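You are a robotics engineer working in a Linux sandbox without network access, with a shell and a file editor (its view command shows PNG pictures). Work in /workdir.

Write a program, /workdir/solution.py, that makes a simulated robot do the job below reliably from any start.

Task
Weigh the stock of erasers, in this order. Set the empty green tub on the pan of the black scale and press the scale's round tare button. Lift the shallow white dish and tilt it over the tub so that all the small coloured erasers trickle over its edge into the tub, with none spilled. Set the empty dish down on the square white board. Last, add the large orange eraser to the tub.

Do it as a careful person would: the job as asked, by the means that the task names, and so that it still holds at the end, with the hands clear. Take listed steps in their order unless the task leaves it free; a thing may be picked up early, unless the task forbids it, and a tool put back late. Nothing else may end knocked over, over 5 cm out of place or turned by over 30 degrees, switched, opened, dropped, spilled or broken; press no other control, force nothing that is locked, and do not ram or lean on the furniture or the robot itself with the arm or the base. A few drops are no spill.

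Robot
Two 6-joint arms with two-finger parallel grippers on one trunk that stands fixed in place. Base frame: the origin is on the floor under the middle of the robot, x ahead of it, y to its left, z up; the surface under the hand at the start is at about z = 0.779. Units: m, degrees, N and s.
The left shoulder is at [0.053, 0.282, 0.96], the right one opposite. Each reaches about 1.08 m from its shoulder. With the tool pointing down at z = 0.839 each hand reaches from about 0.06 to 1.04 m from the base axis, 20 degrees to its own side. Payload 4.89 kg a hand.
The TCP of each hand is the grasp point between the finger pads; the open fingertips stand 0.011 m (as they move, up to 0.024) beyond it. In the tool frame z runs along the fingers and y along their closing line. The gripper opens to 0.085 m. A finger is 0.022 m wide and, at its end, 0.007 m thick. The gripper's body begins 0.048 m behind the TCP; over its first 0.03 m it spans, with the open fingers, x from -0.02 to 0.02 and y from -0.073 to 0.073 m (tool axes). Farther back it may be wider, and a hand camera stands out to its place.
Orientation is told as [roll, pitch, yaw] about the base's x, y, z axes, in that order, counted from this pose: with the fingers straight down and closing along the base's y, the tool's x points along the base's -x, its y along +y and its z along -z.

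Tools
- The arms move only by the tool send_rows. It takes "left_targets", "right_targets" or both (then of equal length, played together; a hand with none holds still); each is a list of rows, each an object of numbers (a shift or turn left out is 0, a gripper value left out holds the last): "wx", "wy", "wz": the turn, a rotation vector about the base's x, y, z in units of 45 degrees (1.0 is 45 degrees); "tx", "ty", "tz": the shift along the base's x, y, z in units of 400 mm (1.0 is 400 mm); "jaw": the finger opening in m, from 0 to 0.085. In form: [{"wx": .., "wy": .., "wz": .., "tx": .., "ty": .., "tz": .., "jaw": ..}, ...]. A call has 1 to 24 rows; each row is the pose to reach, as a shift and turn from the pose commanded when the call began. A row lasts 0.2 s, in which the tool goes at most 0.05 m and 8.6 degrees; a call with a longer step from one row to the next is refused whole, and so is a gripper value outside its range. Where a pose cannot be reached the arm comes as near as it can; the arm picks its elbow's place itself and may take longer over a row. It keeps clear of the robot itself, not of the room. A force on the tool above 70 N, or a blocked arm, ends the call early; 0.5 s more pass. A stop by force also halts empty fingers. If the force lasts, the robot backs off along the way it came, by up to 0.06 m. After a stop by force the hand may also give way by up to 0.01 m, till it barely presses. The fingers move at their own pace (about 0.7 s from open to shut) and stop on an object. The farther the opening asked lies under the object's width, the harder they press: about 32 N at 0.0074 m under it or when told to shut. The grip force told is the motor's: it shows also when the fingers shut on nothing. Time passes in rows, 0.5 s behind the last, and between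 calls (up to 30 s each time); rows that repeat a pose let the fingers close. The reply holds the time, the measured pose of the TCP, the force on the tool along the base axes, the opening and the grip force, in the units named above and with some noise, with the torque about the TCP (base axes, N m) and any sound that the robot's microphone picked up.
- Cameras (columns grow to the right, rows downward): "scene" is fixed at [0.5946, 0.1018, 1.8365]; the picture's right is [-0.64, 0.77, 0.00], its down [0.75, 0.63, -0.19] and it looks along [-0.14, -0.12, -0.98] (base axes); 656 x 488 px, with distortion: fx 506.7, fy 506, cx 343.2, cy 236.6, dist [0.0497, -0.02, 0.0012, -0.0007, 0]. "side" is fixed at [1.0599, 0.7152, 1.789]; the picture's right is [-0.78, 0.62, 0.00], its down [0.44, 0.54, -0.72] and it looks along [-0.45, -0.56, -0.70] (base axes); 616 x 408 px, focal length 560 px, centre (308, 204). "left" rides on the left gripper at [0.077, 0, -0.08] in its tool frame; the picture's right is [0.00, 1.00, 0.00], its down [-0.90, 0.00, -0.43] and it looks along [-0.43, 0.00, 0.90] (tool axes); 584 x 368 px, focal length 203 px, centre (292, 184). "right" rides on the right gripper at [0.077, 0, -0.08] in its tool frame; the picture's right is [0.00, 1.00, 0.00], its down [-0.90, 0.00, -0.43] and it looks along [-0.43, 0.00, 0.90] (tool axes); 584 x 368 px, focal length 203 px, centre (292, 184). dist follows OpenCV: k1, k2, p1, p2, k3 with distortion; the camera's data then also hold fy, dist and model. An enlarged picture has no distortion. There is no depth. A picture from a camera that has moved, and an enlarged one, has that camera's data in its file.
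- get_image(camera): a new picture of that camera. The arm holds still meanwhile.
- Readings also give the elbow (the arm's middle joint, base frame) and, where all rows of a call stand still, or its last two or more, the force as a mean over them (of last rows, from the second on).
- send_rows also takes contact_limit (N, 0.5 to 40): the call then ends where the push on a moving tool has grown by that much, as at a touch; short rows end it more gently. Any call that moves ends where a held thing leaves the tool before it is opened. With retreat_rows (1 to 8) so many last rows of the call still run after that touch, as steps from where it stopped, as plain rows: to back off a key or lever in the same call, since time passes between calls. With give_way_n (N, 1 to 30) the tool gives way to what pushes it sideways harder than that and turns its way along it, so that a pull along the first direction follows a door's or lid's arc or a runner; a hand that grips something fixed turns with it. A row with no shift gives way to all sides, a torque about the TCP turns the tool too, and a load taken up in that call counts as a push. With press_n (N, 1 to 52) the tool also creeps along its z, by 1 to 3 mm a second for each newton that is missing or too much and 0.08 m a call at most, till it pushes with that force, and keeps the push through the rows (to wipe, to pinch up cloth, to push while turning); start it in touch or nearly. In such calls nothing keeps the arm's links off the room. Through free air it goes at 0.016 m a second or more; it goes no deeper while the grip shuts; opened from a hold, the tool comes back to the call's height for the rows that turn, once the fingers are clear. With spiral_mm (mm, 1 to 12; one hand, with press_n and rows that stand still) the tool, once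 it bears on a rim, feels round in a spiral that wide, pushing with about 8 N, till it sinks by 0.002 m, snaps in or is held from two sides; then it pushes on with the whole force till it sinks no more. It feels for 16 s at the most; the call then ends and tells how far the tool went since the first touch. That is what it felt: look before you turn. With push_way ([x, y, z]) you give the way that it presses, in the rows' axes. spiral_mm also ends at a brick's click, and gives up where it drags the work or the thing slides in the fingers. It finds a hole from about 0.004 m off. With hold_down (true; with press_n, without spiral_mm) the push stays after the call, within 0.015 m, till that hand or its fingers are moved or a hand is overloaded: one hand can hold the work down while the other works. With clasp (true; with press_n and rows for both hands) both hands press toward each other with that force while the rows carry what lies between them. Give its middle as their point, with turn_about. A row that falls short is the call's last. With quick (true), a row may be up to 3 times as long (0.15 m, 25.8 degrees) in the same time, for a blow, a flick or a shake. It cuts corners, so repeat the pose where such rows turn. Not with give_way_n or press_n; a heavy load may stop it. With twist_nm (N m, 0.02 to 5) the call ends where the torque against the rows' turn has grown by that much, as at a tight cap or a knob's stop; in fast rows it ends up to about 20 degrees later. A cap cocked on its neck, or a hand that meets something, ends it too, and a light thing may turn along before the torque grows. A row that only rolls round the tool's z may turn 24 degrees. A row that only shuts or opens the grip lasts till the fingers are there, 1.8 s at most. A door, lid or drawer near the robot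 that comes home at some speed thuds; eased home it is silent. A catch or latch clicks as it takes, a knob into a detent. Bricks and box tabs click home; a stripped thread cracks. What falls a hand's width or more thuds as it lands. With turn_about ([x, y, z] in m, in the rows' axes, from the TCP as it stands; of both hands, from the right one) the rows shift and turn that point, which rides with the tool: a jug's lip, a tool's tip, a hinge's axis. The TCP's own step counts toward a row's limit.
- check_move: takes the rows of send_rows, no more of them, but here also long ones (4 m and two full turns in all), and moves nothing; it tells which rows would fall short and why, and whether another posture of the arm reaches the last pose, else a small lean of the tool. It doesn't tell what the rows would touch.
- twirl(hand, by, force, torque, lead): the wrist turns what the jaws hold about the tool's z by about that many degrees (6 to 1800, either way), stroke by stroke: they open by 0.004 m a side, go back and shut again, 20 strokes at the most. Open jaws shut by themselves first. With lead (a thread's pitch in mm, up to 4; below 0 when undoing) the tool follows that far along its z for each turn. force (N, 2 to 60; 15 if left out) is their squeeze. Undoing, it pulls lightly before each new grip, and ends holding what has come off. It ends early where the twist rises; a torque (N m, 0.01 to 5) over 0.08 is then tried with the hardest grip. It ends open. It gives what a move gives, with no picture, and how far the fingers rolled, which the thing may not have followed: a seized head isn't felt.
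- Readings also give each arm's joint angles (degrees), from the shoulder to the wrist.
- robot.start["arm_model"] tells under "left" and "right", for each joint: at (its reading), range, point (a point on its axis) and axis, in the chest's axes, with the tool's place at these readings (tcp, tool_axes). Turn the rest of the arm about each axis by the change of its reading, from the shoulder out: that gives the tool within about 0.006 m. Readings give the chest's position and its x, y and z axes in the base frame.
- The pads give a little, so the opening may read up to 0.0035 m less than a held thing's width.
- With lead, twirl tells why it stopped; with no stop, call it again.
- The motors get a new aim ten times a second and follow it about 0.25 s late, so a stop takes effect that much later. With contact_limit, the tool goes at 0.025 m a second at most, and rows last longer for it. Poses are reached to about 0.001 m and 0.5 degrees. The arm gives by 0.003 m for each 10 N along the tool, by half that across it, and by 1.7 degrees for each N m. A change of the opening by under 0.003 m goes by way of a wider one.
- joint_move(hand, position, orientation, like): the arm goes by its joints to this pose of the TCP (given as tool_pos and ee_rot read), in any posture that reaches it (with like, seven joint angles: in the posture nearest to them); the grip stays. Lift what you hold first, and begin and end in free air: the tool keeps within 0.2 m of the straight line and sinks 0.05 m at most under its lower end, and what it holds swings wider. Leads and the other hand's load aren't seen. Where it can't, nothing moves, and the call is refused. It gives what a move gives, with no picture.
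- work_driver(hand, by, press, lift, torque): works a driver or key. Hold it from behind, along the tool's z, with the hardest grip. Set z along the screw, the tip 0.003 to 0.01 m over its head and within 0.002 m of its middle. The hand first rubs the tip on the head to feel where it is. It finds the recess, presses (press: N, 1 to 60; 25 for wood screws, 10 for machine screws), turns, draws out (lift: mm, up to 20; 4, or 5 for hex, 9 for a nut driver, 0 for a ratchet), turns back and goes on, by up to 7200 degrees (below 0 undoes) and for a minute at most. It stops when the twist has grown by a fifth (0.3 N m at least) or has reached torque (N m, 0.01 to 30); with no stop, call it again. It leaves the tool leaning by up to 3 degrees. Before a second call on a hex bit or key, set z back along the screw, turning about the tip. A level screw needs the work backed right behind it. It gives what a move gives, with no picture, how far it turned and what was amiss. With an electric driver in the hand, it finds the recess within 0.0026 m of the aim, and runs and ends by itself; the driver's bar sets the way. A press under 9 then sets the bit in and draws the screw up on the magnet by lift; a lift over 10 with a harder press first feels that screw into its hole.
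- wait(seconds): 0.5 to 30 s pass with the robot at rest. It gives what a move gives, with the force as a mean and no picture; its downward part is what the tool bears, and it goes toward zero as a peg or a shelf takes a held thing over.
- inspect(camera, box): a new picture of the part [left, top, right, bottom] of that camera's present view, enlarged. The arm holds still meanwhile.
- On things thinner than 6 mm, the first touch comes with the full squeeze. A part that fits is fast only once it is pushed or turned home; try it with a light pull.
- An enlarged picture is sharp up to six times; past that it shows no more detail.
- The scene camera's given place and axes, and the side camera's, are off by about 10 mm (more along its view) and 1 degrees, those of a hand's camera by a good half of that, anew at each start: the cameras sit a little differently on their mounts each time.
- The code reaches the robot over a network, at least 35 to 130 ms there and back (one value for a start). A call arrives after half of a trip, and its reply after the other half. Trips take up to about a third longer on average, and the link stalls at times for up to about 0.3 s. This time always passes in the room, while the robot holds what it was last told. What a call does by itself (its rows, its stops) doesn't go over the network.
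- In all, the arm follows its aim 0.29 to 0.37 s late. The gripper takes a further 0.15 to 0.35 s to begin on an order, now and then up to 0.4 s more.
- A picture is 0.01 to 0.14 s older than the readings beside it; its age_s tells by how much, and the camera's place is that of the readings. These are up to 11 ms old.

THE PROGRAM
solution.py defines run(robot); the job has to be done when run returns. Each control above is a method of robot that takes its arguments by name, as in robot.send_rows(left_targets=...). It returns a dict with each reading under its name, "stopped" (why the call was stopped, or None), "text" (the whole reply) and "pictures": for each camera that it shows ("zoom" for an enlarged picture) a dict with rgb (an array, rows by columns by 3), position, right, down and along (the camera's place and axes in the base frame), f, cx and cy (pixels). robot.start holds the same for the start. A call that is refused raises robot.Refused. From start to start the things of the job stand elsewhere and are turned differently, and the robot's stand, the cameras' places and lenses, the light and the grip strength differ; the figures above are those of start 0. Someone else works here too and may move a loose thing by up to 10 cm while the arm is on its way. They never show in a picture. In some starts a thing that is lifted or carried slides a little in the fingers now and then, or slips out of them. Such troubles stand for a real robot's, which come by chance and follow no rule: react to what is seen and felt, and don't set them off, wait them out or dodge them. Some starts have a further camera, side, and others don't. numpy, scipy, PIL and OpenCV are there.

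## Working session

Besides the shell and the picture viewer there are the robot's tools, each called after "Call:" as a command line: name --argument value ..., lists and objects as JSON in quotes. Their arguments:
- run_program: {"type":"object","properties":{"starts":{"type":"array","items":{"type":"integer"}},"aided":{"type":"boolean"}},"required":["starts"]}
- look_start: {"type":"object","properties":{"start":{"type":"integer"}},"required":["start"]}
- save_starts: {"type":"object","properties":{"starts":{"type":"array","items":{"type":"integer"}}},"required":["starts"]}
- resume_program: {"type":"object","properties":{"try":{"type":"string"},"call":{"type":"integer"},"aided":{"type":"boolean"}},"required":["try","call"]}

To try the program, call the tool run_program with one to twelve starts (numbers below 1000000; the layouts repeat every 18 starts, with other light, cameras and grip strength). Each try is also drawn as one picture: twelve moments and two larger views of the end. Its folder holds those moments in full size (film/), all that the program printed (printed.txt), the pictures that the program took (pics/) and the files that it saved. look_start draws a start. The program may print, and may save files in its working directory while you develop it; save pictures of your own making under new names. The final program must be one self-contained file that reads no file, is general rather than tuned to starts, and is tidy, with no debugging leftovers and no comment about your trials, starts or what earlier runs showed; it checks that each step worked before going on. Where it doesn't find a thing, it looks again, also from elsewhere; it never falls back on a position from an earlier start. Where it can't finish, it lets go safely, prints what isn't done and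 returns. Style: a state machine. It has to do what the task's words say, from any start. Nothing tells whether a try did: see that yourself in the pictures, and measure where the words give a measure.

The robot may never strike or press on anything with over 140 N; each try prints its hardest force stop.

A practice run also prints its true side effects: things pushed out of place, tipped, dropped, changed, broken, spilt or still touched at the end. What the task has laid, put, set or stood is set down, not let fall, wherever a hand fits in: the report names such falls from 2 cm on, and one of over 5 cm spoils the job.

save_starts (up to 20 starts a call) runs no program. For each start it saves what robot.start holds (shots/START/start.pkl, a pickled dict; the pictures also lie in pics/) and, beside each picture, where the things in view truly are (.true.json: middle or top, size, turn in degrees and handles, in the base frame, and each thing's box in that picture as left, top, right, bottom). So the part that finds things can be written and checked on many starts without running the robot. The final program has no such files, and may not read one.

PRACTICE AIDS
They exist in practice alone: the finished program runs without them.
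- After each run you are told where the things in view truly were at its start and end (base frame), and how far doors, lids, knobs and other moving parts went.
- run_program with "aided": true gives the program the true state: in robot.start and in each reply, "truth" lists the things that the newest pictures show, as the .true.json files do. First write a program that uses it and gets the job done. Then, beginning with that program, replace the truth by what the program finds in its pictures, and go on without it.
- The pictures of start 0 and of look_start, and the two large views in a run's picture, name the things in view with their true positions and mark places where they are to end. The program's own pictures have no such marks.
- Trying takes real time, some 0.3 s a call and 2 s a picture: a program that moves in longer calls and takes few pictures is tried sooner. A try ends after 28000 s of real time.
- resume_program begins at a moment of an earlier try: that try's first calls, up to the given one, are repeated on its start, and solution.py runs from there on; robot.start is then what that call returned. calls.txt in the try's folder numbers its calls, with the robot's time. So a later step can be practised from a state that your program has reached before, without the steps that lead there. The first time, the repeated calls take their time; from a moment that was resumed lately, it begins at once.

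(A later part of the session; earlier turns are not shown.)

View /workdir/v/left.png

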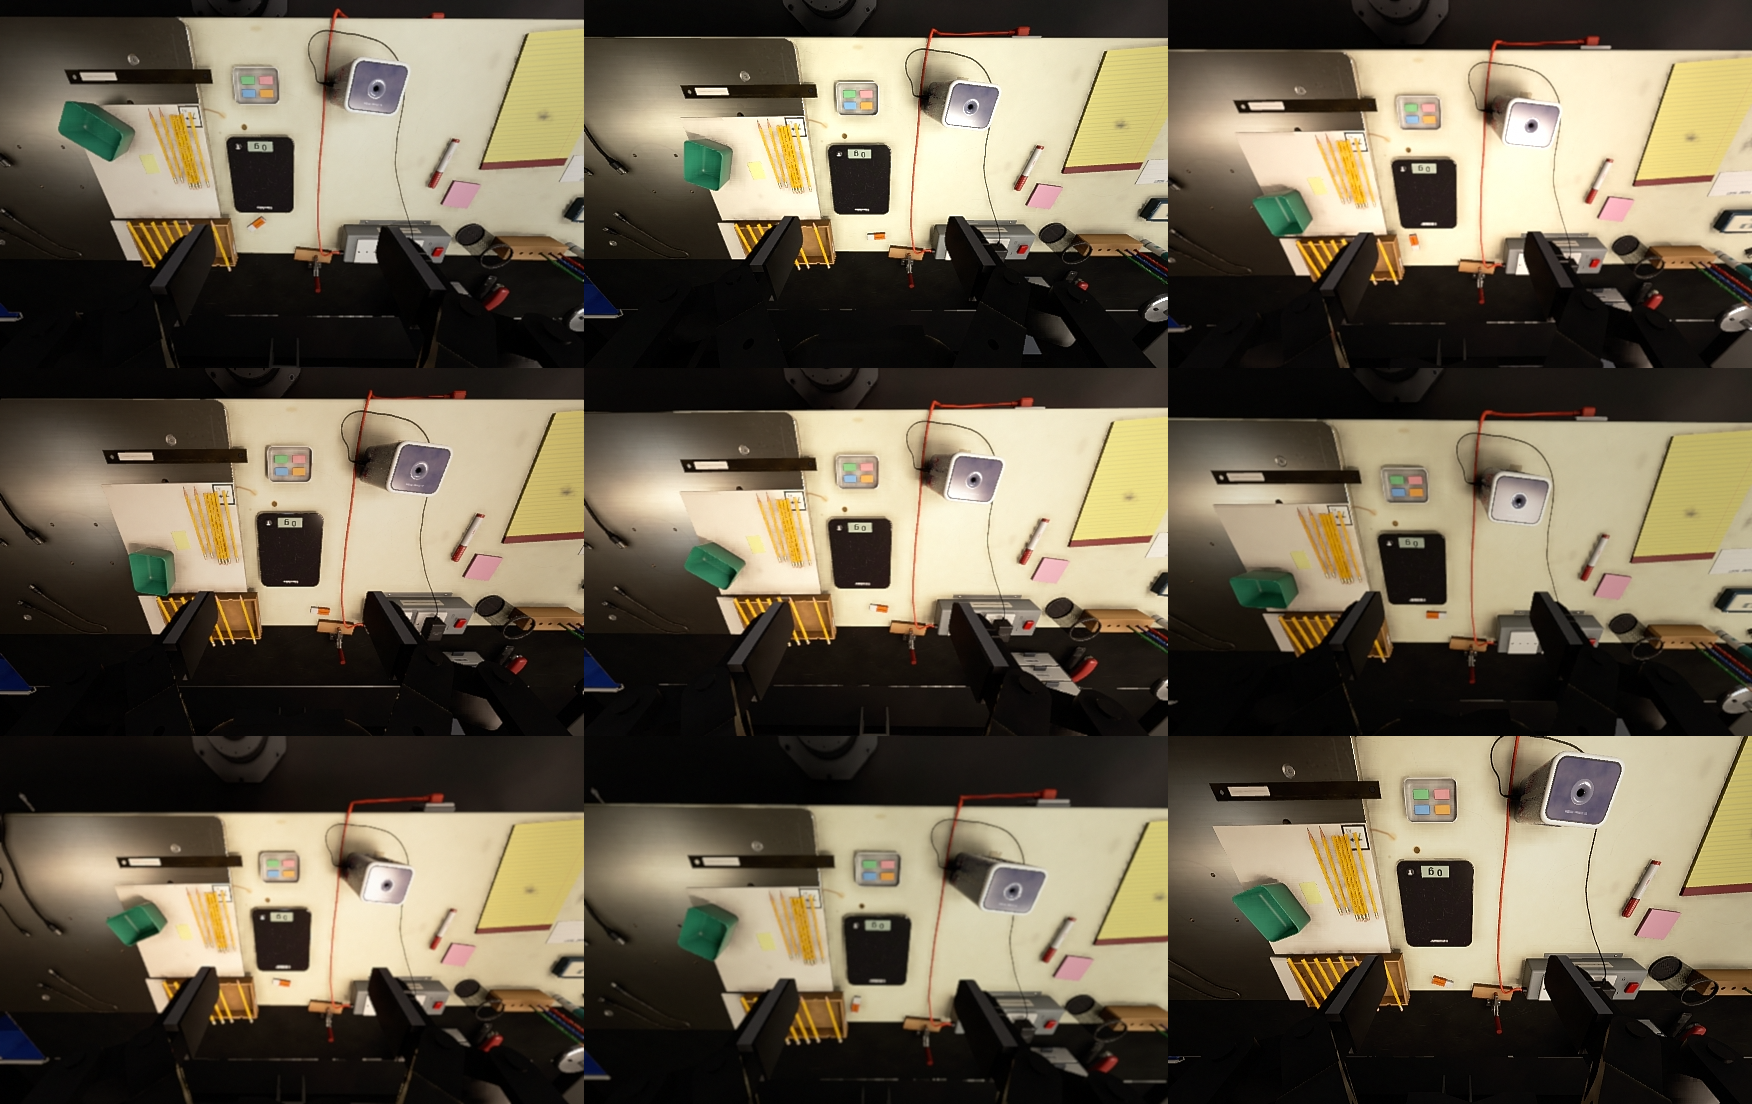

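View /workdir/v/a.png

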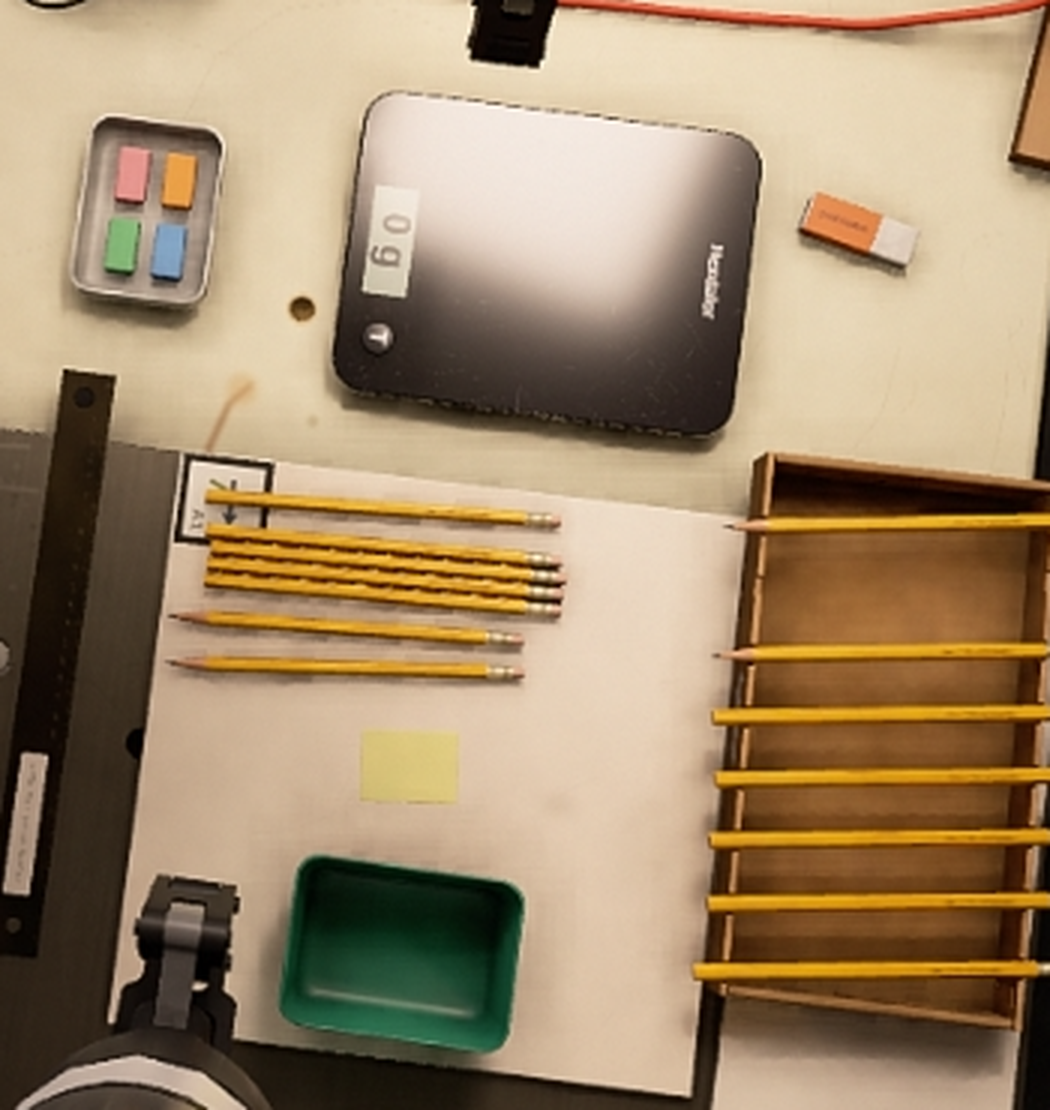

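```bash
cd /workdir; cat > solution.py <<'E'
import numpy as np, pickle, time
from scipy.spatial.transform import Rotation as Rot, Slerp
R0=np.diag([-1.,1,-1])
def rot(rpy): return Rot.from_euler('xyz',rpy,degrees=True).as_matrix()@R0
class B:
    def __init__(s,robot): s.r=robot; s.last=robot.start
    def pose(s,h): return np.array(s.last[h+'_tool_pos']),rot(s.last[h+'_ee_rot'])
    def go(s,h,p,R,jaw=None,**k):
        while True:
            p0,Ra=s.pose(h); d=np.array(p)-p0; w=Rot.from_matrix(R@Ra.T).as_rotvec()
            n=int(max(np.ceil(np.linalg.norm(d)/0.04),np.ceil(np.degrees(np.linalg.norm(w))/7.5),1))
            rows=[]
            for i in range(1,min(n,24)+1):
                t=d*i/n/0.4; v=np.degrees(w)*i/n/45
                r=dict(tx=t[0],ty=t[1],tz=t[2],wx=v[0],wy=v[1],wz=v[2])
                if jaw is not None: r['jaw']=jaw
                rows.append({a:float(b) for a,b in r.items()})
            t0=time.time()
            s.last=s.r.send_rows(**{h+'_targets':rows},**k)
            print('call',time.time()-t0,list(s.last.get('pictures',{})),s.last['stopped'])
            if n<=24 or s.last['stopped']: return s.last
def proj(c,P):
    d=np.array(P)-c['position']; z=d@c['along']
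    return c['cx']+c['f']*(d@c['right'])/z, c['cy']+c['f']*(d@c['down'])/z
def run(robot):
    b=B(robot)
    T={t['name']:t for t in robot.start['truth']} if isinstance(robot.start['truth'],list) else robot.start['truth']
    print(T.keys())
    def zoom(cam,P,half):
        r=robot.get_image(camera=cam); c=r['pictures'][cam]; u,v=proj(c,P)
        z=robot.inspect(camera=cam,box=[int(u-half*1.3),int(v-half),int(u+half*1.3),int(v+half)])
        print({k:(x if k!='rgb' else x.shape) for k,x in z['pictures']['zoom'].items()}); print(z['text'][-300:])
    dish=np.array(T['eraser dish']['centre']); tub=np.array(T['small parts tub']['centre']); btn=np.array(T['kitchen scale tare button']['centre'])
    r=b.go('right',[0.5,-0.35,1.1],rot([0,0,0]))
    print(r['text'])
    r=b.go('left',dish+[0,0,0.12],rot([0,0,0]))
    zoom('left',dish,70)
    r=b.go('left',dish+[0,0,0.22],rot([0,0,-90]))
    r=b.go('left',dish+[0,-0.12,0.06],rot([50,0,0])@R0.T@rot([0,0,-90]))
    print(r['text'])
    zoom('left',dish,70)
    robot.get_image(camera='side'); robot.get_image(camera='scene')
    r=b.go('left',dish+[0,-0.05,0.25],rot([0,0,-45]))
    r=b.go('left',btn+[0,0.05,0.12],rot([0,0,0]))
    zoom('left',btn+[0,0.03,0],70)
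    r=b.go('right',tub+[-0.08,0,0.1],rot([0,-25,0]))
    zoom('right',tub,70)
    print(robot.check_move(left_targets=[dict(tx=2.0)])['text'])
    print(robot.check_move(left_targets=[dict(tx=0.2)]))
E
```

```text
(no output)
```

Call:
run_program --starts '[3]' --aided true

```text
start 3: the program ran to its end; ended at 17 s after 19 calls; force stops 0; side effects: none; picture: runs/002_start3/film.png
truly, at the start (base frame, m): small parts tub middle [0.605, -0.194, 0.812], turned 0.0 degrees; kitchen scale pan top [0.658, 0.18, 0.778], turned -90.0 degrees; kitchen scale tare button middle [0.554, 0.125, 0.779], slid to -0.0 (shut 0.0, open 0.002); eraser dish middle [0.42, 0.18, 0.77], turned -90.0 degrees; small block eraser middle [0.408, 0.2, 0.768], turned -90.0 degrees; small block eraser middle [0.408, 0.16, 0.768], turned -90.0 degrees; small block eraser middle [0.434, 0.2, 0.768], turned -90.0 degrees; small block eraser middle [0.434, 0.16, 0.768], turned -90.0 degrees; square work board middle [0.611, -0.101, 0.782], turned -89.0 degrees; eraser middle [0.808, 0.222, 0.766], turned -13.0 degrees; kitchen scale middle [0.64, 0.18, 0.769], turned -90.0 degrees; electric pencil sharpener middle [0.423, 0.391, 0.84], turned -96.0 degrees; unsharpened pencil middle [0.569, 0.032, 0.789], turned -176.0 degrees; unsharpened pencil middle [0.571, 0.012, 0.789], turned -177.0 degrees; unsharpened pencil middle [0.575, 0.003, 0.789], turned -177.0 degrees; small barrel plug middle [0.414, 0.337, 0.781], turned -6.0 degrees
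truly, at the end (base frame, m): small parts tub middle [0.605, -0.194, 0.812], turned 0.0 degrees; kitchen scale pan top [0.658, 0.18, 0.778], turned -90.0 degrees; kitchen scale tare button middle [0.554, 0.125, 0.779], slid to -0.0 (shut 0.0, open 0.002); eraser dish middle [0.42, 0.18, 0.77], turned -90.0 degrees; small block eraser middle [0.408, 0.2, 0.768], turned -90.0 degrees; small block eraser middle [0.408, 0.16, 0.768], turned -90.0 degrees; small block eraser middle [0.434, 0.2, 0.768], turned -90.0 degrees; small block eraser middle [0.434, 0.16, 0.768], turned -90.0 degrees; square work board middle [0.611, -0.101, 0.782], turned -89.0 degrees; eraser middle [0.808, 0.222, 0.766], turned -13.0 degrees; kitchen scale middle [0.64, 0.18, 0.769], turned -90.0 degrees; sticky note middle [0.6, -0.102, 0.785], turned -84.0 degrees; unsharpened pencil middle [0.569, 0.032, 0.789], turned -176.0 degrees; sharpened pencil middle [0.559, -0.055, 0.789], turned -174.0 degrees; unsharpened pencil middle [0.571, 0.012, 0.789], turned -177.0 degrees; unsharpened pencil middle [0.575, 0.003, 0.789], turned -177.0 degrees
truly, parts that move: kitchen scale tare button slides from 0 (shut) to 2 (open) mm: -0 at the start, -0 to -0 on the way, -0 at the end
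no clear posture reaches the last pose from here)
{'stopped': None, 'text': 'every row is in reach', 'every row is in reach': '', 'truth': [{'name': 'small parts tub', 'centre': [0.605, -0.194, 0.812], 'size': [0.115, 0.085, 0.055], 'yaw': 0.0, 'tilt': 0, 'foot_top_z': [0.785, 0.84]}, {'name': 'kitchen scale pan', 'top': [0.658, 0.18, 0.778], 'size': [0.146, 0.14], 'yaw': -90.0}, {'name': 'kitchen scale tare button', 'centre': [0.554, 0.125, 0.779], 'handles': [[0.554, 0.125, 0.781]], 'moves': 'slides', 'axis': [0.0, 0.0, -1.0], 'now': -0.0, 'shut_open': [0.0, 0.002]}, {'name': 'eraser dish', 'centre': [0.42, 0.18, 0.77], 'size': [0.1, 0.075, 0.02], 'yaw': -90.0, 'tilt': 0, 'foot_top_z': [0.76, 0.78]}, {'name': 'small block eraser', 'centre': [0.408, 0.2, 0.768], 'size': [0.03, 0.017, 0.009], 'yaw': -90.0, 'tilt': 0, 'foot_top_z': [0.764, 0.773]}, {'name': 'small block eraser', 'centre': [0.408, 0.16, 0.768], 'size': [0.03, 0.017, 0.009], 'yaw': -90.0, 'tilt': 0, 'foot_top_z': [0.764, 0.773]}, {'name': 'small block eraser', 'centre': [0.434, 0.2, 0.768], 'size': [0.03, 0.017, 0.009], 'yaw': -90.0, 'tilt': 0, 'foot_top_z': [0.764, 0.773]}, {'name': 'small block eraser', 'centre': [0.434, 0.16, 0.768], 'size': [0.03, 0.017, 0.009], 'yaw': -90.0, 'tilt': 0, 'foot_top_z': [0.764, 0.773]}, {'name': 'square work board', 'centre': [0.611, -0.101, 0.782], 'size': [0.305, 0.305, 0.006], 'yaw': -89.0, 'tilt': 0, 'foot_top_z': [0.779, 0.785]}, {'name': 'eraser', 'centre': [0.808, 0.222, 0.766], 'size': [0.062, 0.022, 0.012], 'yaw': -13.0, 'tilt': 0, 'foot_top_z': [0.76, 0.772]}, {'name': 'kitchen scale', 'centre': [0.64, 0.18, 0.769], 'size': [0.17, 0.22, 0.018], 'yaw': -90.0, 'tilt': 0, 'foot_top_z': [0.76, 0.778]}, {'name': 'sticky note', 'centre': [0.6, -0.102, 0.785], 'size': [0.038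, 0.051, 0.0], 'yaw': -84.0, 'tilt': 0, 'foot_top_z': [0.785, 0.785]}, {'name': 'unsharpened pencil', 'centre': [0.569, 0.032, 0.789], 'size': [0.19, 0.008, 0.007], 'yaw': -176.0, 'tilt': 0, 'foot_top_z': [0.785, 0.792]}, {'name': 'sharpened pencil', 'centre': [0.559, -0.055, 0.789], 'size': [0.19, 0.008, 0.007], 'yaw': -174.0, 'tilt': 180, 'foot_top_z': [0.785, 0.792]}, {'name': 'unsharpened pencil', 'centre': [0.571, 0.012, 0.789], 'size': [0.19, 0.008, 0.007], 'yaw': -177.0, 'tilt': 0, 'foot_top_z': [0.785, 0.792]}, {'name': 'unsharpened pencil', 'centre': [0.575, 0.003, 0.789], 'size': [0.19, 0.008, 0.007], 'yaw': -177.0, 'tilt': 60, 'foot_top_z': [0.783, 0.794]}], 'pictures': {}}
```

```bash
cd /workdir/runs/002_start3; ls . pics film; cut -c1-400 printed.txt | head -90; cat calls.txt | cut -c1-200
```

```text
.:
calls.txt
film
film.png
pics
printed.txt
solution.py

film:
00_0s.png
01_0s.png
02_7s.png
03_7s.png
04_7s.png
05_10s.png
06_10s.png
07_17s.png
08_17s.png
09_17s.png
10_17s.png
11_17s.png

pics:
000_left.json
000_left.png
000_right.json
000_right.png
000_scene.json
000_scene.png
000_side.json
000_side.png
003_left.json
003_left.png
004_zoom.json
004_zoom.png
008_left.json
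008_left.png
009_zoom.json
009_zoom.png
010_side.json
010_side.png
011_scene.json
011_scene.png
014_left.json
014_left.png
015_zoom.json
015_zoom.png
018_right.json
018_right.png
019_zoom.json
019_zoom.png
dict_keys(['small parts tub', 'kitchen scale pan', 'kitchen scale tare button', 'eraser dish', 'small block eraser', 'square work board', 'eraser', 'kitchen scale', 'electric pencil sharpener', 'unsharpened pencil', 'small barrel plug'])
call 2.855168581008911 [] None
clock: 1.7
left_tool_pos: [0.5796, 0.2156, 1.1361]
left_ee_rot: [0.0, 0.0, 0.0]
left_force: [0.4, 0.1, -0.3]
left_torque: [0.02, -0.03, 0.01]
left_grip_width: 0.0853
left_grip_force: 0.0
left_joint angles: [7.6, 6.8, 0.0, 83.8, 90.6, 90.0, 7.6]
left_elbow: [0.1094, 0.4092, 1.3809]
right_tool_pos: [0.5007, -0.3476, 1.1017]
right_ee_rot: [0.2, 0.0, 0.0]
right_force: [-0.1, -0.9, 0.2]
right_torque: [0.02, -0.04, 0.0]
right_grip_width: 0.0855
right_grip_force: 0.1
right_joint angles: [-8.2, -8.7, 0.0, 104.0, 95.2, 89.9, -8.2]
right_elbow: [-0.0029, -0.4037, 1.3818]
right joints allow a turn about the tool's z of: [180.0, -160.0]
chest position: [0.0, 0.0001, 0.9602]
chest axes: [[1.0, -0.0001, 0.0001], [0.0001, 1.0, 0.0], [-0.0001, 0.0, 1.0]]
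call 3.5204241275787354 [] None
{'position': array([0.3405, 0.1788, 0.9718]), 'right': array([4.e-04, 1.e+00, 6.e-04]), 'down': array([ 9.021e-01, -7.000e-04,  4.314e-01]), 'along': array([ 4.314e-01,  4.000e-04, -9.021e-01]), 'f': 533.3, 'cx': 292.0, 'cy': 223.4, 'age_s': 0.051, 'rgb': (368, 584, 3)}
2.63 times; it has an f, cx and cy of its own
call 3.04294753074646 [] None
call 3.8670008182525635 [] None
clock: 9.5
left_tool_pos: [0.4209, 0.0584, 0.8287]
left_ee_rot: [-0.2, 50.4, -90.3]
left_force: [-0.7, 0.7, -0.6]
left_torque: [-0.02, 0.0, 0.02]
left_grip_width: 0.0853
left_grip_force: 0.1
left_joint angles: [44.9, 38.0, 0.0, 91.0, 88.6, 123.2, -32.8]
left_elbow: [0.2431, 0.2307, 1.2945]
right_tool_pos: [0.5006, -0.3477, 1.1017]
right_ee_rot: [0.0, 0.0, 0.0]
right_force: [0.1, 0.0, 0.2]
right_torque: [-0.03, 0.0, 0.04]
right_grip_width: 0.0855
right_grip_force: 0.0
right_joint angles: [-8.1, -8.7, 0.0, 104.0, 95.3, 90.0, -8.1]
right_elbow: [-0.0029, -0.4037, 1.3818]
left joints allow a turn about the tool's z of: [140.0, -200.0]
chest position: [0.0001, 0.0001, 0.9602]
chest axes: [[1.0, -0.0001, 0.0], [0.0001, 1.0, -0.0001], [0.0, 0.0001, 1.0]]
{'position': array([0.4214, 0.0451, 0.9391]), 'right': array([ 1.    , -0.0028, -0.0015]), 'down': array([-0.0032, -0.907 , -0.4211]), 'along': array([-1.000e-04,  4.211e-01, -9.070e-01]), 'f': 533.3, 'cx': 297.3, 'cy': 315.4, 'age_s': 0.04, 'rgb': (368, 584, 3)}
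2.63 times; it has an f, cx and cy of its own
call 3.0110666751861572 [] None
call 2.339834690093994 [] None
{'position': array([0.4773, 0.1752, 0.9788]), 'right': array([-5.2e-03,  1.0e+00,  7.0e-04]), 'down': array([0.902 , 0.0044, 0.4317]), 'along': array([ 0.4317,  0.0029, -0.902 ]), 'f': 533.3, 'cx': 344.6, 'cy': 228.7, 'age_s': 0.042, 'rgb': (368, 584, 3)}
2.63 times; it has an f, cx and cy of its own
call 3.0731124877929688 [] None
{'position': array([ 0.4218, -0.198 ,  0.9486]), 'right': array([ 0.e+00,  1.e+00, -8.e-04]), 'down': array([6.381e-01, 6.000e-04, 7.699e-01]), 'along': array([ 7.699e-01, -6.000e-04, -6.381e-01]), 'f': 533.3, 'cx': 284.1, 'cy': 157.7, 'age_s': 0.054, 'rgb': (368, 584, 3)}
2.63 times; it has an f, cx and cy of its own
left hand would fall short: row 1 (row 1: joint 3 at its end (1 is at the shoulder); short by 0.419 m and 0.0 degrees; no clear posture reaches the last pose from here)
{'stopped': None, 'text': 'every row is in reach', 'every row is in reach': '', 'truth': [{'name': 'small parts tub', 'centre': [0.605, -0.194, 0.812], 'size': [0.115, 0.085, 0.055], 'yaw': 0.0, 'tilt': 0, 'foot_top_z': [0.785, 0.84]}, {'name': 'kitchen scale pan', 'top': [0.658, 0.18, 0.778], 'size': [0.146, 0.14], 'yaw': -90.0}, {'name': 'kitchen scale tare button', 'centre': [0.554, 0.125, 0.77
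1 1.7 s send_rows
2 4.0 s send_rows
3 4.1 s get_image
4 4.1 s inspect
5 7.2 s send_rows
6 9.5 s send_rows
7 9.5 s get_image
8 9.6 s inspect
9 9.7 s get_image
10 9.8 s get_image
11 12.4 s send_rows
12 14.5 s send_rows
13 14.6 s get_image
14 14.7 s inspect
15 16.8 s send_rows
16 16.8 s get_image
17 16.9 s inspect
18 17.0 s check_move
19 17.1 s check_move
```

```bash
cd /workdir; cat > mont.py <<'E'
import sys
from PIL import Image, ImageDraw
def mont(files,out,cols=3,scale=1.0,label=True):
    ims=[Image.open(f).convert('RGB') for f in files]
    w=max(i.width for i in ims); h=max(i.height for i in ims)
    w=int(w*scale);h=int(h*scale)
    rows=(len(ims)+cols-1)//cols
    W=Image.new('RGB',(w*min(cols,len(ims)),h*rows))
    for k,(im,f) in enumerate(zip(ims,files)):
        im=im.resize((int(im.width*scale),int(im.height*scale)),Image.LANCZOS)
        if label: ImageDraw.Draw(im).text((3,3),'/'.join(f.split('/')[-3:]).replace('/pics',''),fill=(255,0,255))
        W.paste(im,(w*(k%cols),h*(k//cols)))
    W.save(out)
if __name__=='__main__':
    mont(sys.argv[3:],'/workdir/v/a.png',int(sys.argv[1]),float(sys.argv[2]))
E
P=runs/002_start3/pics; python3 mont.py 3 1 $P/004_zoom.png $P/009_zoom.png $P/015_zoom.png $P/019_zoom.png $P/008_left.png $P/010_side.png $P/003_left.png $P/018_right.png $P/014_left.png
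```

```text
(no output)
```

View /workdir/v/a.png

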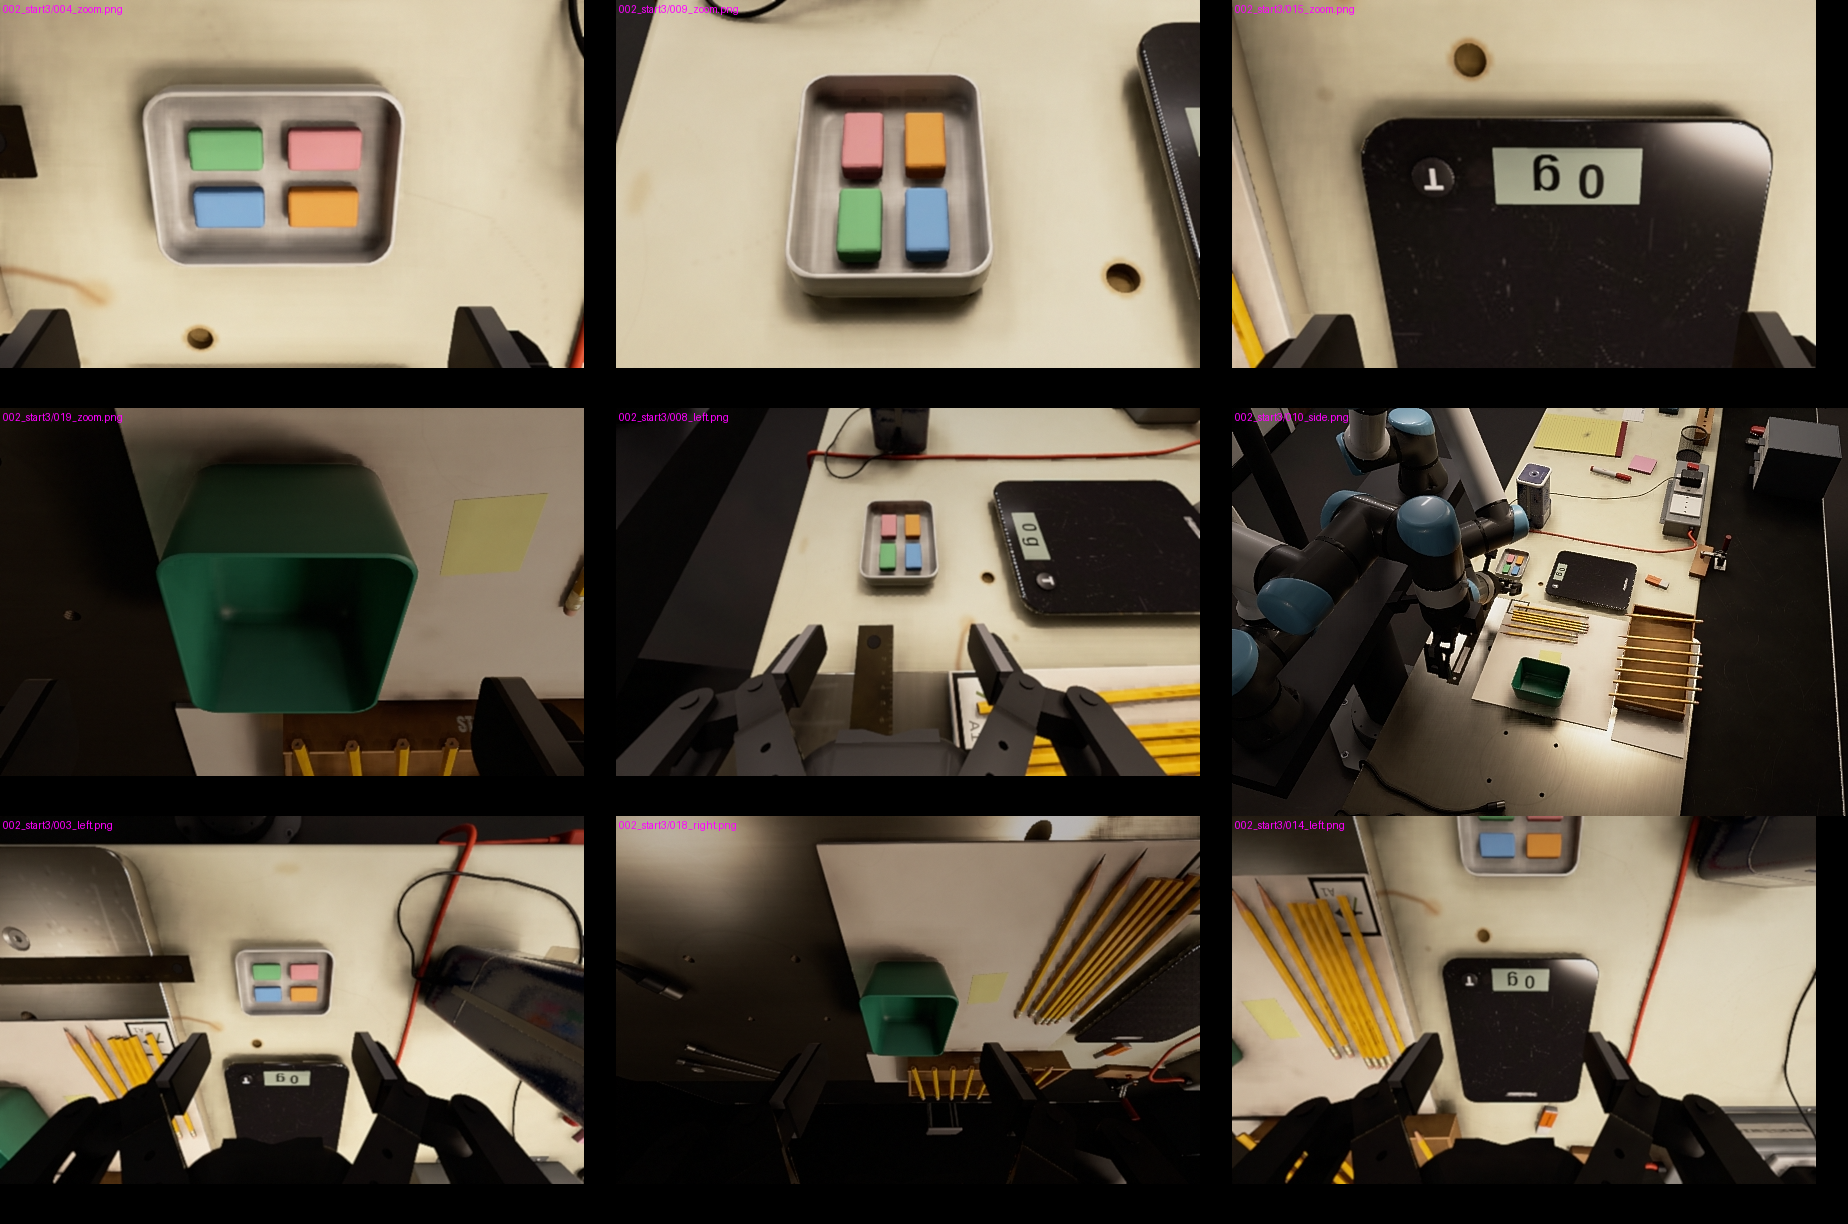

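```bash
cd /workdir; cat > kin.py <<'E'
import numpy as np
from scipy.spatial.transform import Rotation as Rot
R0=np.diag([-1.,1,-1])
def axrot(axis,deg):
    a=np.asarray(axis,float); a=a/np.linalg.norm(a); t=np.radians(deg)
    K=np.array([[0,-a[2],a[1]],[a[2],0,-a[0]],[-a[1],a[0],0]])
    return np.eye(3)+np.sin(t)*K+(1-np.cos(t))*K@K
class Arm:
    def __init__(s,start,hand):
        m=start['arm_model'][hand]; J=[0,1,3,4,5,6]; c=np.array(start['chest position'])
        s.q0=np.array(m['at'])[J]; s.range=np.array(m['range'])[J]
        s.pt=np.array(m['point'])[J]+c; s.ax=np.array(m['axis'])[J]
        s.tcp=np.array(m['tcp'])+c; s.R=np.array(m['tool_axes']).T
    def fk(s,q):
        R=np.eye(3); t=np.zeros(3); pts=[];axs=[]
        for p,a,d in zip(s.pt,s.ax,q-s.q0):
            pts.append(R@p+t); axs.append(R@a)
            Q=axrot(a,d); t=t+R@(p-Q@p); R=R@Q
        return R@s.tcp+t,R@s.R,np.array(pts),np.array(axs)
    def ik(s,p,R,q):
        q=np.array(q,float)
        for i in range(60):
            p1,R1,pts,axs=s.fk(q)
            e=np.r_[p-p1,0.3*Rot.from_matrix(R@R1.T).as_rotvec()]
            if np.linalg.norm(e)<2e-4: return q
            Jm=np.r_[np.cross(axs,p1-pts).T,0.3*axs.T]
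            dq=np.degrees(Jm.T@np.linalg.solve(Jm@Jm.T+1e-5*np.eye(6),e))
            q+=dq*min(1,15/np.abs(dq).max())
        return None
E
cat > e1.py <<'E'
import pickle
from kin import *
st=pickle.load(open('shots/3/start.pkl','rb'))
A=Arm(st,'left')
np.set_printoptions(precision=3,suppress=True,linewidth=200)
print(A.fk(np.array([44.9,38,91,88.6,123.2,-32.8]))[0],A.fk(np.array([44.9,38,91,88.6,123.2,-32.8]))[2])
def pose(lip,az,a,th,back=0.075):
    u=np.array([np.cos(np.radians(az)),np.sin(np.radians(az)),0]); z=np.array([0,0,1.]); v=np.cross(z,u)
    D=axrot(v,th)
    tz=u*np.sin(np.radians(a))-z*np.cos(np.radians(a)); tx=u*np.cos(np.radians(a))+z*np.sin(np.radians(a))
    R=D@np.c_[tx,np.cross(tz,tx),tz]
    return lip+D@(-u*back-z*0.002),R
def boxdist(P,c,h):
    return np.linalg.norm(np.maximum(np.abs(P-c)-h,0),axis=-1)
for a in (50,60):
  for az in (90,120,150,180,200,220,240,270):
    out=[]
    for dx,dy in ((0,-.05),(0,0),(.1,-.05),(.1,.05)):
        pan=np.array([.658+dx,.18+dy,.778]); sh=np.array([.423+dx,.391+dy,.84])
        u=np.array([np.cos(np.radians(az)),np.sin(np.radians(az)),0])
        lip=pan+[0,0,.06]-0.015*u
        p,R=pose(lip,az,a,a); q=A.q0.copy(); q[5]+= (az-180)
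        qv=A.ik(p,R,q)
        if qv is None: out.append('  unreach'); continue
        minz=9;mind=9;el=999;w2=99;ok=True
        for ths in (np.arange(a,-1,-10),np.arange(a,136,5)):
            q=qv
            for th in ths:
                p,R=pose(lip,az,a,th); q=A.ik(p,R,q)
                if q is None: ok=False;break
                _,_,pts,axs=A.fk(q)
                chain=[pts[2],pts[3],pts[4],pts[5],p-0.1*R[:,2]]
                P=np.concatenate([np.linspace(chain[i],chain[i+1],8) for i in range(4)])
                minz=min(minz,P[:24,2].min()-0.06); mind=min(mind,boxdist(P,sh,np.array([.045,.05,.08])).min()-0.06)
                el=min(el,q[2]); w2=min(w2,abs(q[4]),180-abs(q[4]))
        out.append(f'z{minz:.3f} d{mind:.3f} el{el:4.0f} w{w2:3.0f}' if ok else 'fail'.ljust(26))
    print(a,az,' | '.join(out))
E
python3 e1.py
```

```text
[0.421 0.058 0.829] [[ 0.06   0.42   0.96 ]
 [-0.037  0.322  0.96 ]
 [ 0.241  0.23   1.295]
 [ 0.456  0.015  1.048]
 [ 0.367 -0.075  1.048]
 [ 0.421 -0.051  0.92 ]]
50 90 z0.845 d0.082 el  52 w 13 | z0.845 d0.096 el  63 w 17 | z0.845 d0.076 el  18 w 11 | z0.845 d0.101 el  49 w 19
50 120 fail                       | z0.760 d-0.060 el  22 w 14 | fail                       | fail                      
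50 150 fail                       | fail                       | fail                       | fail                      
50 180 fail                       | fail                       | fail                       | fail                      
50 200 z0.755 d0.039 el  17 w 37 | z0.754 d0.040 el  24 w 42 | fail                       | fail                      
50 220 z0.761 d0.101 el  50 w 13 | z0.758 d0.100 el  52 w 17 | fail                       | fail                      
50 240 z0.845 d0.169 el  75 w 10 | z0.845 d0.162 el  74 w  7 | z0.845 d0.150 el  47 w  6 | z0.798 d0.140 el  45 w  6
50 270 z0.845 d0.072 el  23 w 34 | z0.845 d0.078 el  41 w 32 | fail                       | z0.845 d0.080 el  14 w 25
60 90 z0.847 d0.081 el  43 w 19 | z0.847 d0.095 el  55 w 22 | fail                       | z0.847 d0.099 el  41 w 23
60 120 fail                       | fail                       | fail                       | fail                      
60 150 fail                       | fail                       | fail                       | fail                      
60 180 fail                       | fail                       | fail                       | fail                      
60 200 fail                       | fail                       | fail                       | fail                      
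60 220 z0.831 d0.105 el  40 w 20 | z0.821 d0.105 el  41 w 23 | fail                       | fail                      
60 240 z0.847 d0.174 el  70 w 17 | z0.847 d0.168 el  69 w 16 | z0.847 d0.134 el  38 w 15 | z0.847 d0.116 el  35 w 16
60 270 z0.847 d0.067 el  39 w 33 | z0.847 d0.075 el  52 w 34 | fail                       | z0.847 d0.078 el  37 w 28
```

```bash
cd /workdir; cat > e1.py <<'E'
import pickle
from kin import *
st=pickle.load(open('shots/3/start.pkl','rb'))
A=Arm(st,'left')
np.set_printoptions(precision=3,suppress=True,linewidth=200)
def pose(lip,az,a,th,back=0.075):
    u=np.array([np.cos(np.radians(az)),np.sin(np.radians(az)),0]); z=np.array([0,0,1.]); v=np.cross(z,u)
    D=axrot(v,th)
    tz=u*np.sin(np.radians(a))-z*np.cos(np.radians(a)); tx=u*np.cos(np.radians(a))+z*np.sin(np.radians(a))
    R=D@np.c_[tx,np.cross(tz,tx),tz]
    return lip+D@(-u*back-z*0.002),R
def boxdist(P,c,h):
    return np.linalg.norm(np.maximum(np.abs(P-c)-h,0),axis=-1)
for a in (50,55,60):
  for az in (60,70,80,90,100,240,250,260):
    out=[]
    for dx,dy in ((0,-.05),(0,0),(.1,-.05),(.1,.05)):
        pan=np.array([.658+dx,.18+dy,.778]); sh=np.array([.423+dx,.391+dy,.84])
        u=np.array([np.cos(np.radians(az)),np.sin(np.radians(az)),0])
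        lip=pan+[0,0,.06]-0.015*u
        p,R=pose(lip,az,a,a); q=A.q0.copy(); q[5]+= (az-180)
        qv=A.ik(p,R,q)
        if qv is None: out.append('  unreach'); continue
        minz=9;mind=9;el=999;w2=99;ok=True
        for ths in (np.arange(a,-1,-10),np.arange(a,136,5)):
            q=qv
            for th in ths:
                p,R=pose(lip,az,a,th); q=A.ik(p,R,q)
                if q is None: ok=False;break
                _,_,pts,axs=A.fk(q)
                chain=[pts[2],pts[3],pts[4],p-0.242*R[:,2],pts[5]]
                P=np.concatenate([np.linspace(chain[i],chain[i+1],8) for i in range(4)])
                if th>a: minz=min(minz,P[:24,2].min()-0.06)
                mind=min(mind,boxdist(P,sh,np.array([.045,.05,.08])).min()-0.06)
                el=min(el,q[2]); w2=min(w2,abs(q[4]),180-abs(q[4]))
                if a==55 and az==90 and (dx,dy)==(0,0) and th%15==0: print(th,q,p,chain[1],chain[2],chain[3])
        out.append(f'z{minz:.3f} d{mind:.3f} el{el:4.0f} w{w2:3.0f}' if ok else 'fail'.ljust(26))
    print(a,az,' | '.join(out))
E
python3 e1.py
```

```text
50 60 z0.854 d0.171 el  58 w 37 | z0.854 d0.164 el  58 w 40 | z0.854 d0.059 el   9 w 36 | z0.854 d0.026 el   5 w 40
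50 70 z0.854 d0.176 el  71 w 29 | z0.854 d0.168 el  71 w 33 | z0.854 d0.129 el  41 w 28 | z0.854 d0.110 el  39 w 35
50 80 z0.854 d0.139 el  65 w 21 | z0.854 d0.147 el  74 w 25 | z0.854 d0.138 el  43 w 20 | z0.854 d0.128 el  56 w 27
50 90 z0.854 d0.082 el  52 w 13 | z0.854 d0.096 el  63 w 17 | z0.854 d0.076 el  18 w 11 | z0.854 d0.101 el  49 w 19
50 100 z0.854 d-0.006 el  38 w  6 | z0.854 d0.030 el  51 w  9 | fail                       | z0.854 d0.039 el  31 w 10
50 240 z0.854 d0.169 el  75 w 10 | z0.854 d0.162 el  74 w  7 | z0.854 d0.150 el  47 w  6 | z0.798 d0.140 el  45 w  6
50 250 z0.854 d0.169 el  60 w 18 | z0.854 d0.166 el  71 w 15 | z0.854 d0.152 el  39 w 14 | z0.854 d0.143 el  60 w  8
50 260 z0.854 d0.121 el  44 w 26 | z0.854 d0.124 el  56 w 23 | fail                       | z0.854 d0.126 el  44 w 17
55 60 z0.874 d0.181 el  62 w 38 | z0.874 d0.175 el  62 w 40 | z0.874 d0.103 el  23 w 37 | z0.874 d0.083 el  21 w 40
55 70 z0.874 d0.181 el  75 w 30 | z0.874 d0.174 el  74 w 34 | z0.874 d0.145 el  47 w 29 | z0.874 d0.129 el  44 w 36
55 80 z0.874 d0.140 el  65 w 22 | z0.874 d0.147 el  74 w 27 | z0.874 d0.138 el  43 w 21 | z0.874 d0.136 el  61 w 28
45 [ 19.318  33.296  84.316 114.264  99.426 -70.395] [0.658 0.111 0.89 ] [0.606 0.221 1.134] [0.564 0.102 1.134] [0.658 0.069 1.128]
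15 [ 28.936  47.167  68.641  93.698 124.228 -54.167] [0.658 0.092 0.855] [0.638 0.092 1.079] [ 0.577 -0.019  1.079] [ 0.658 -0.064  1.041]
60 [ 12.799  28.424  91.054 120.579  85.119 -77.143] [0.658 0.126 0.902] [0.589 0.293 1.141] [0.56  0.169 1.141] [0.658 0.147 1.143]
75 [  5.637  25.514  96.883 124.435  70.096 -83.994] [0.658 0.144 0.91 ] [0.571 0.363 1.134] [0.558 0.236 1.134] [0.658 0.226 1.137]
90 [ -1.511  24.91  101.488 125.331  55.009 -91.836] [0.658 0.163 0.913] [0.555 0.426 1.113] [0.558 0.299 1.113] [0.658 0.302 1.111]
105 [  -7.912   26.646  104.393  121.714   40.64  -102.192] [0.658 0.182 0.911] [0.543 0.48  1.083] [0.56  0.354 1.083] [0.658 0.368 1.067]
120 [ -12.956   30.425  104.559  109.293   27.957 -118.558] [0.658 0.201 0.904] [0.542 0.524 1.05 ] [0.57 0.4  1.05] [0.658 0.42  1.006]
135 [ -16.272   37.073   98.535   77.755   19.016 -149.271] [0.658 0.217 0.892] [0.571 0.562 1.019] [0.607 0.44  1.019] [0.658 0.455 0.934]
55 90 z0.874 d0.081 el  52 w 15 | z0.874 d0.095 el  63 w 19 | z0.874 d0.076 el  18 w 14 | z0.874 d0.100 el  49 w 20
55 100 z0.874 d-0.005 el  38 w 10 | z0.874 d0.030 el  50 w 12 | fail                       | z0.874 d0.039 el  31 w 13
55 240 z0.874 d0.172 el  75 w 13 | z0.874 d0.165 el  74 w 11 | z0.874 d0.154 el  47 w 11 | z0.841 d0.144 el  45 w 11
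55 250 z0.874 d0.172 el  66 w 20 | z0.874 d0.170 el  77 w 17 | z0.874 d0.156 el  49 w 16 | z0.874 d0.147 el  60 w 12
55 260 z0.874 d0.125 el  50 w 27 | z0.874 d0.129 el  62 w 25 | z0.874 d0.119 el  17 w 24 | z0.874 d0.130 el  52 w 19
60 60 z0.895 d0.189 el  66 w 31 | z0.895 d0.184 el  65 w 31 | z0.895 d0.128 el  31 w 30 | z0.895 d0.113 el  29 w 30
60 70 z0.895 d0.182 el  73 w 32 | z0.895 d0.177 el  77 w 34 | z0.895 d0.153 el  52 w 31 | z0.895 d0.140 el  49 w 31
60 80 z0.895 d0.139 el  58 w 25 | z0.895 d0.146 el  69 w 28 | z0.895 d0.138 el  34 w 24 | z0.895 d0.140 el  60 w 30
60 90 z0.895 d0.081 el  43 w 19 | z0.895 d0.095 el  55 w 22 | fail                       | z0.895 d0.099 el  41 w 23
60 100 z0.895 d0.002 el  21 w 15 | z0.895 d0.029 el  40 w 16 | fail                       | z0.895 d0.037 el  10 w 17
60 240 z0.895 d0.174 el  70 w 17 | z0.895 d0.168 el  69 w 16 | z0.895 d0.134 el  38 w 15 | z0.870 d0.116 el  35 w 16
60 250 z0.895 d0.173 el  71 w 22 | z0.895 d0.167 el  81 w 20 | z0.895 d0.151 el  54 w 19 | z0.895 d0.136 el  54 w 16
60 260 z0.895 d0.125 el  56 w 29 | z0.895 d0.130 el  67 w 27 | z0.895 d0.122 el  29 w 26 | z0.895 d0.132 el  58 w 21
```

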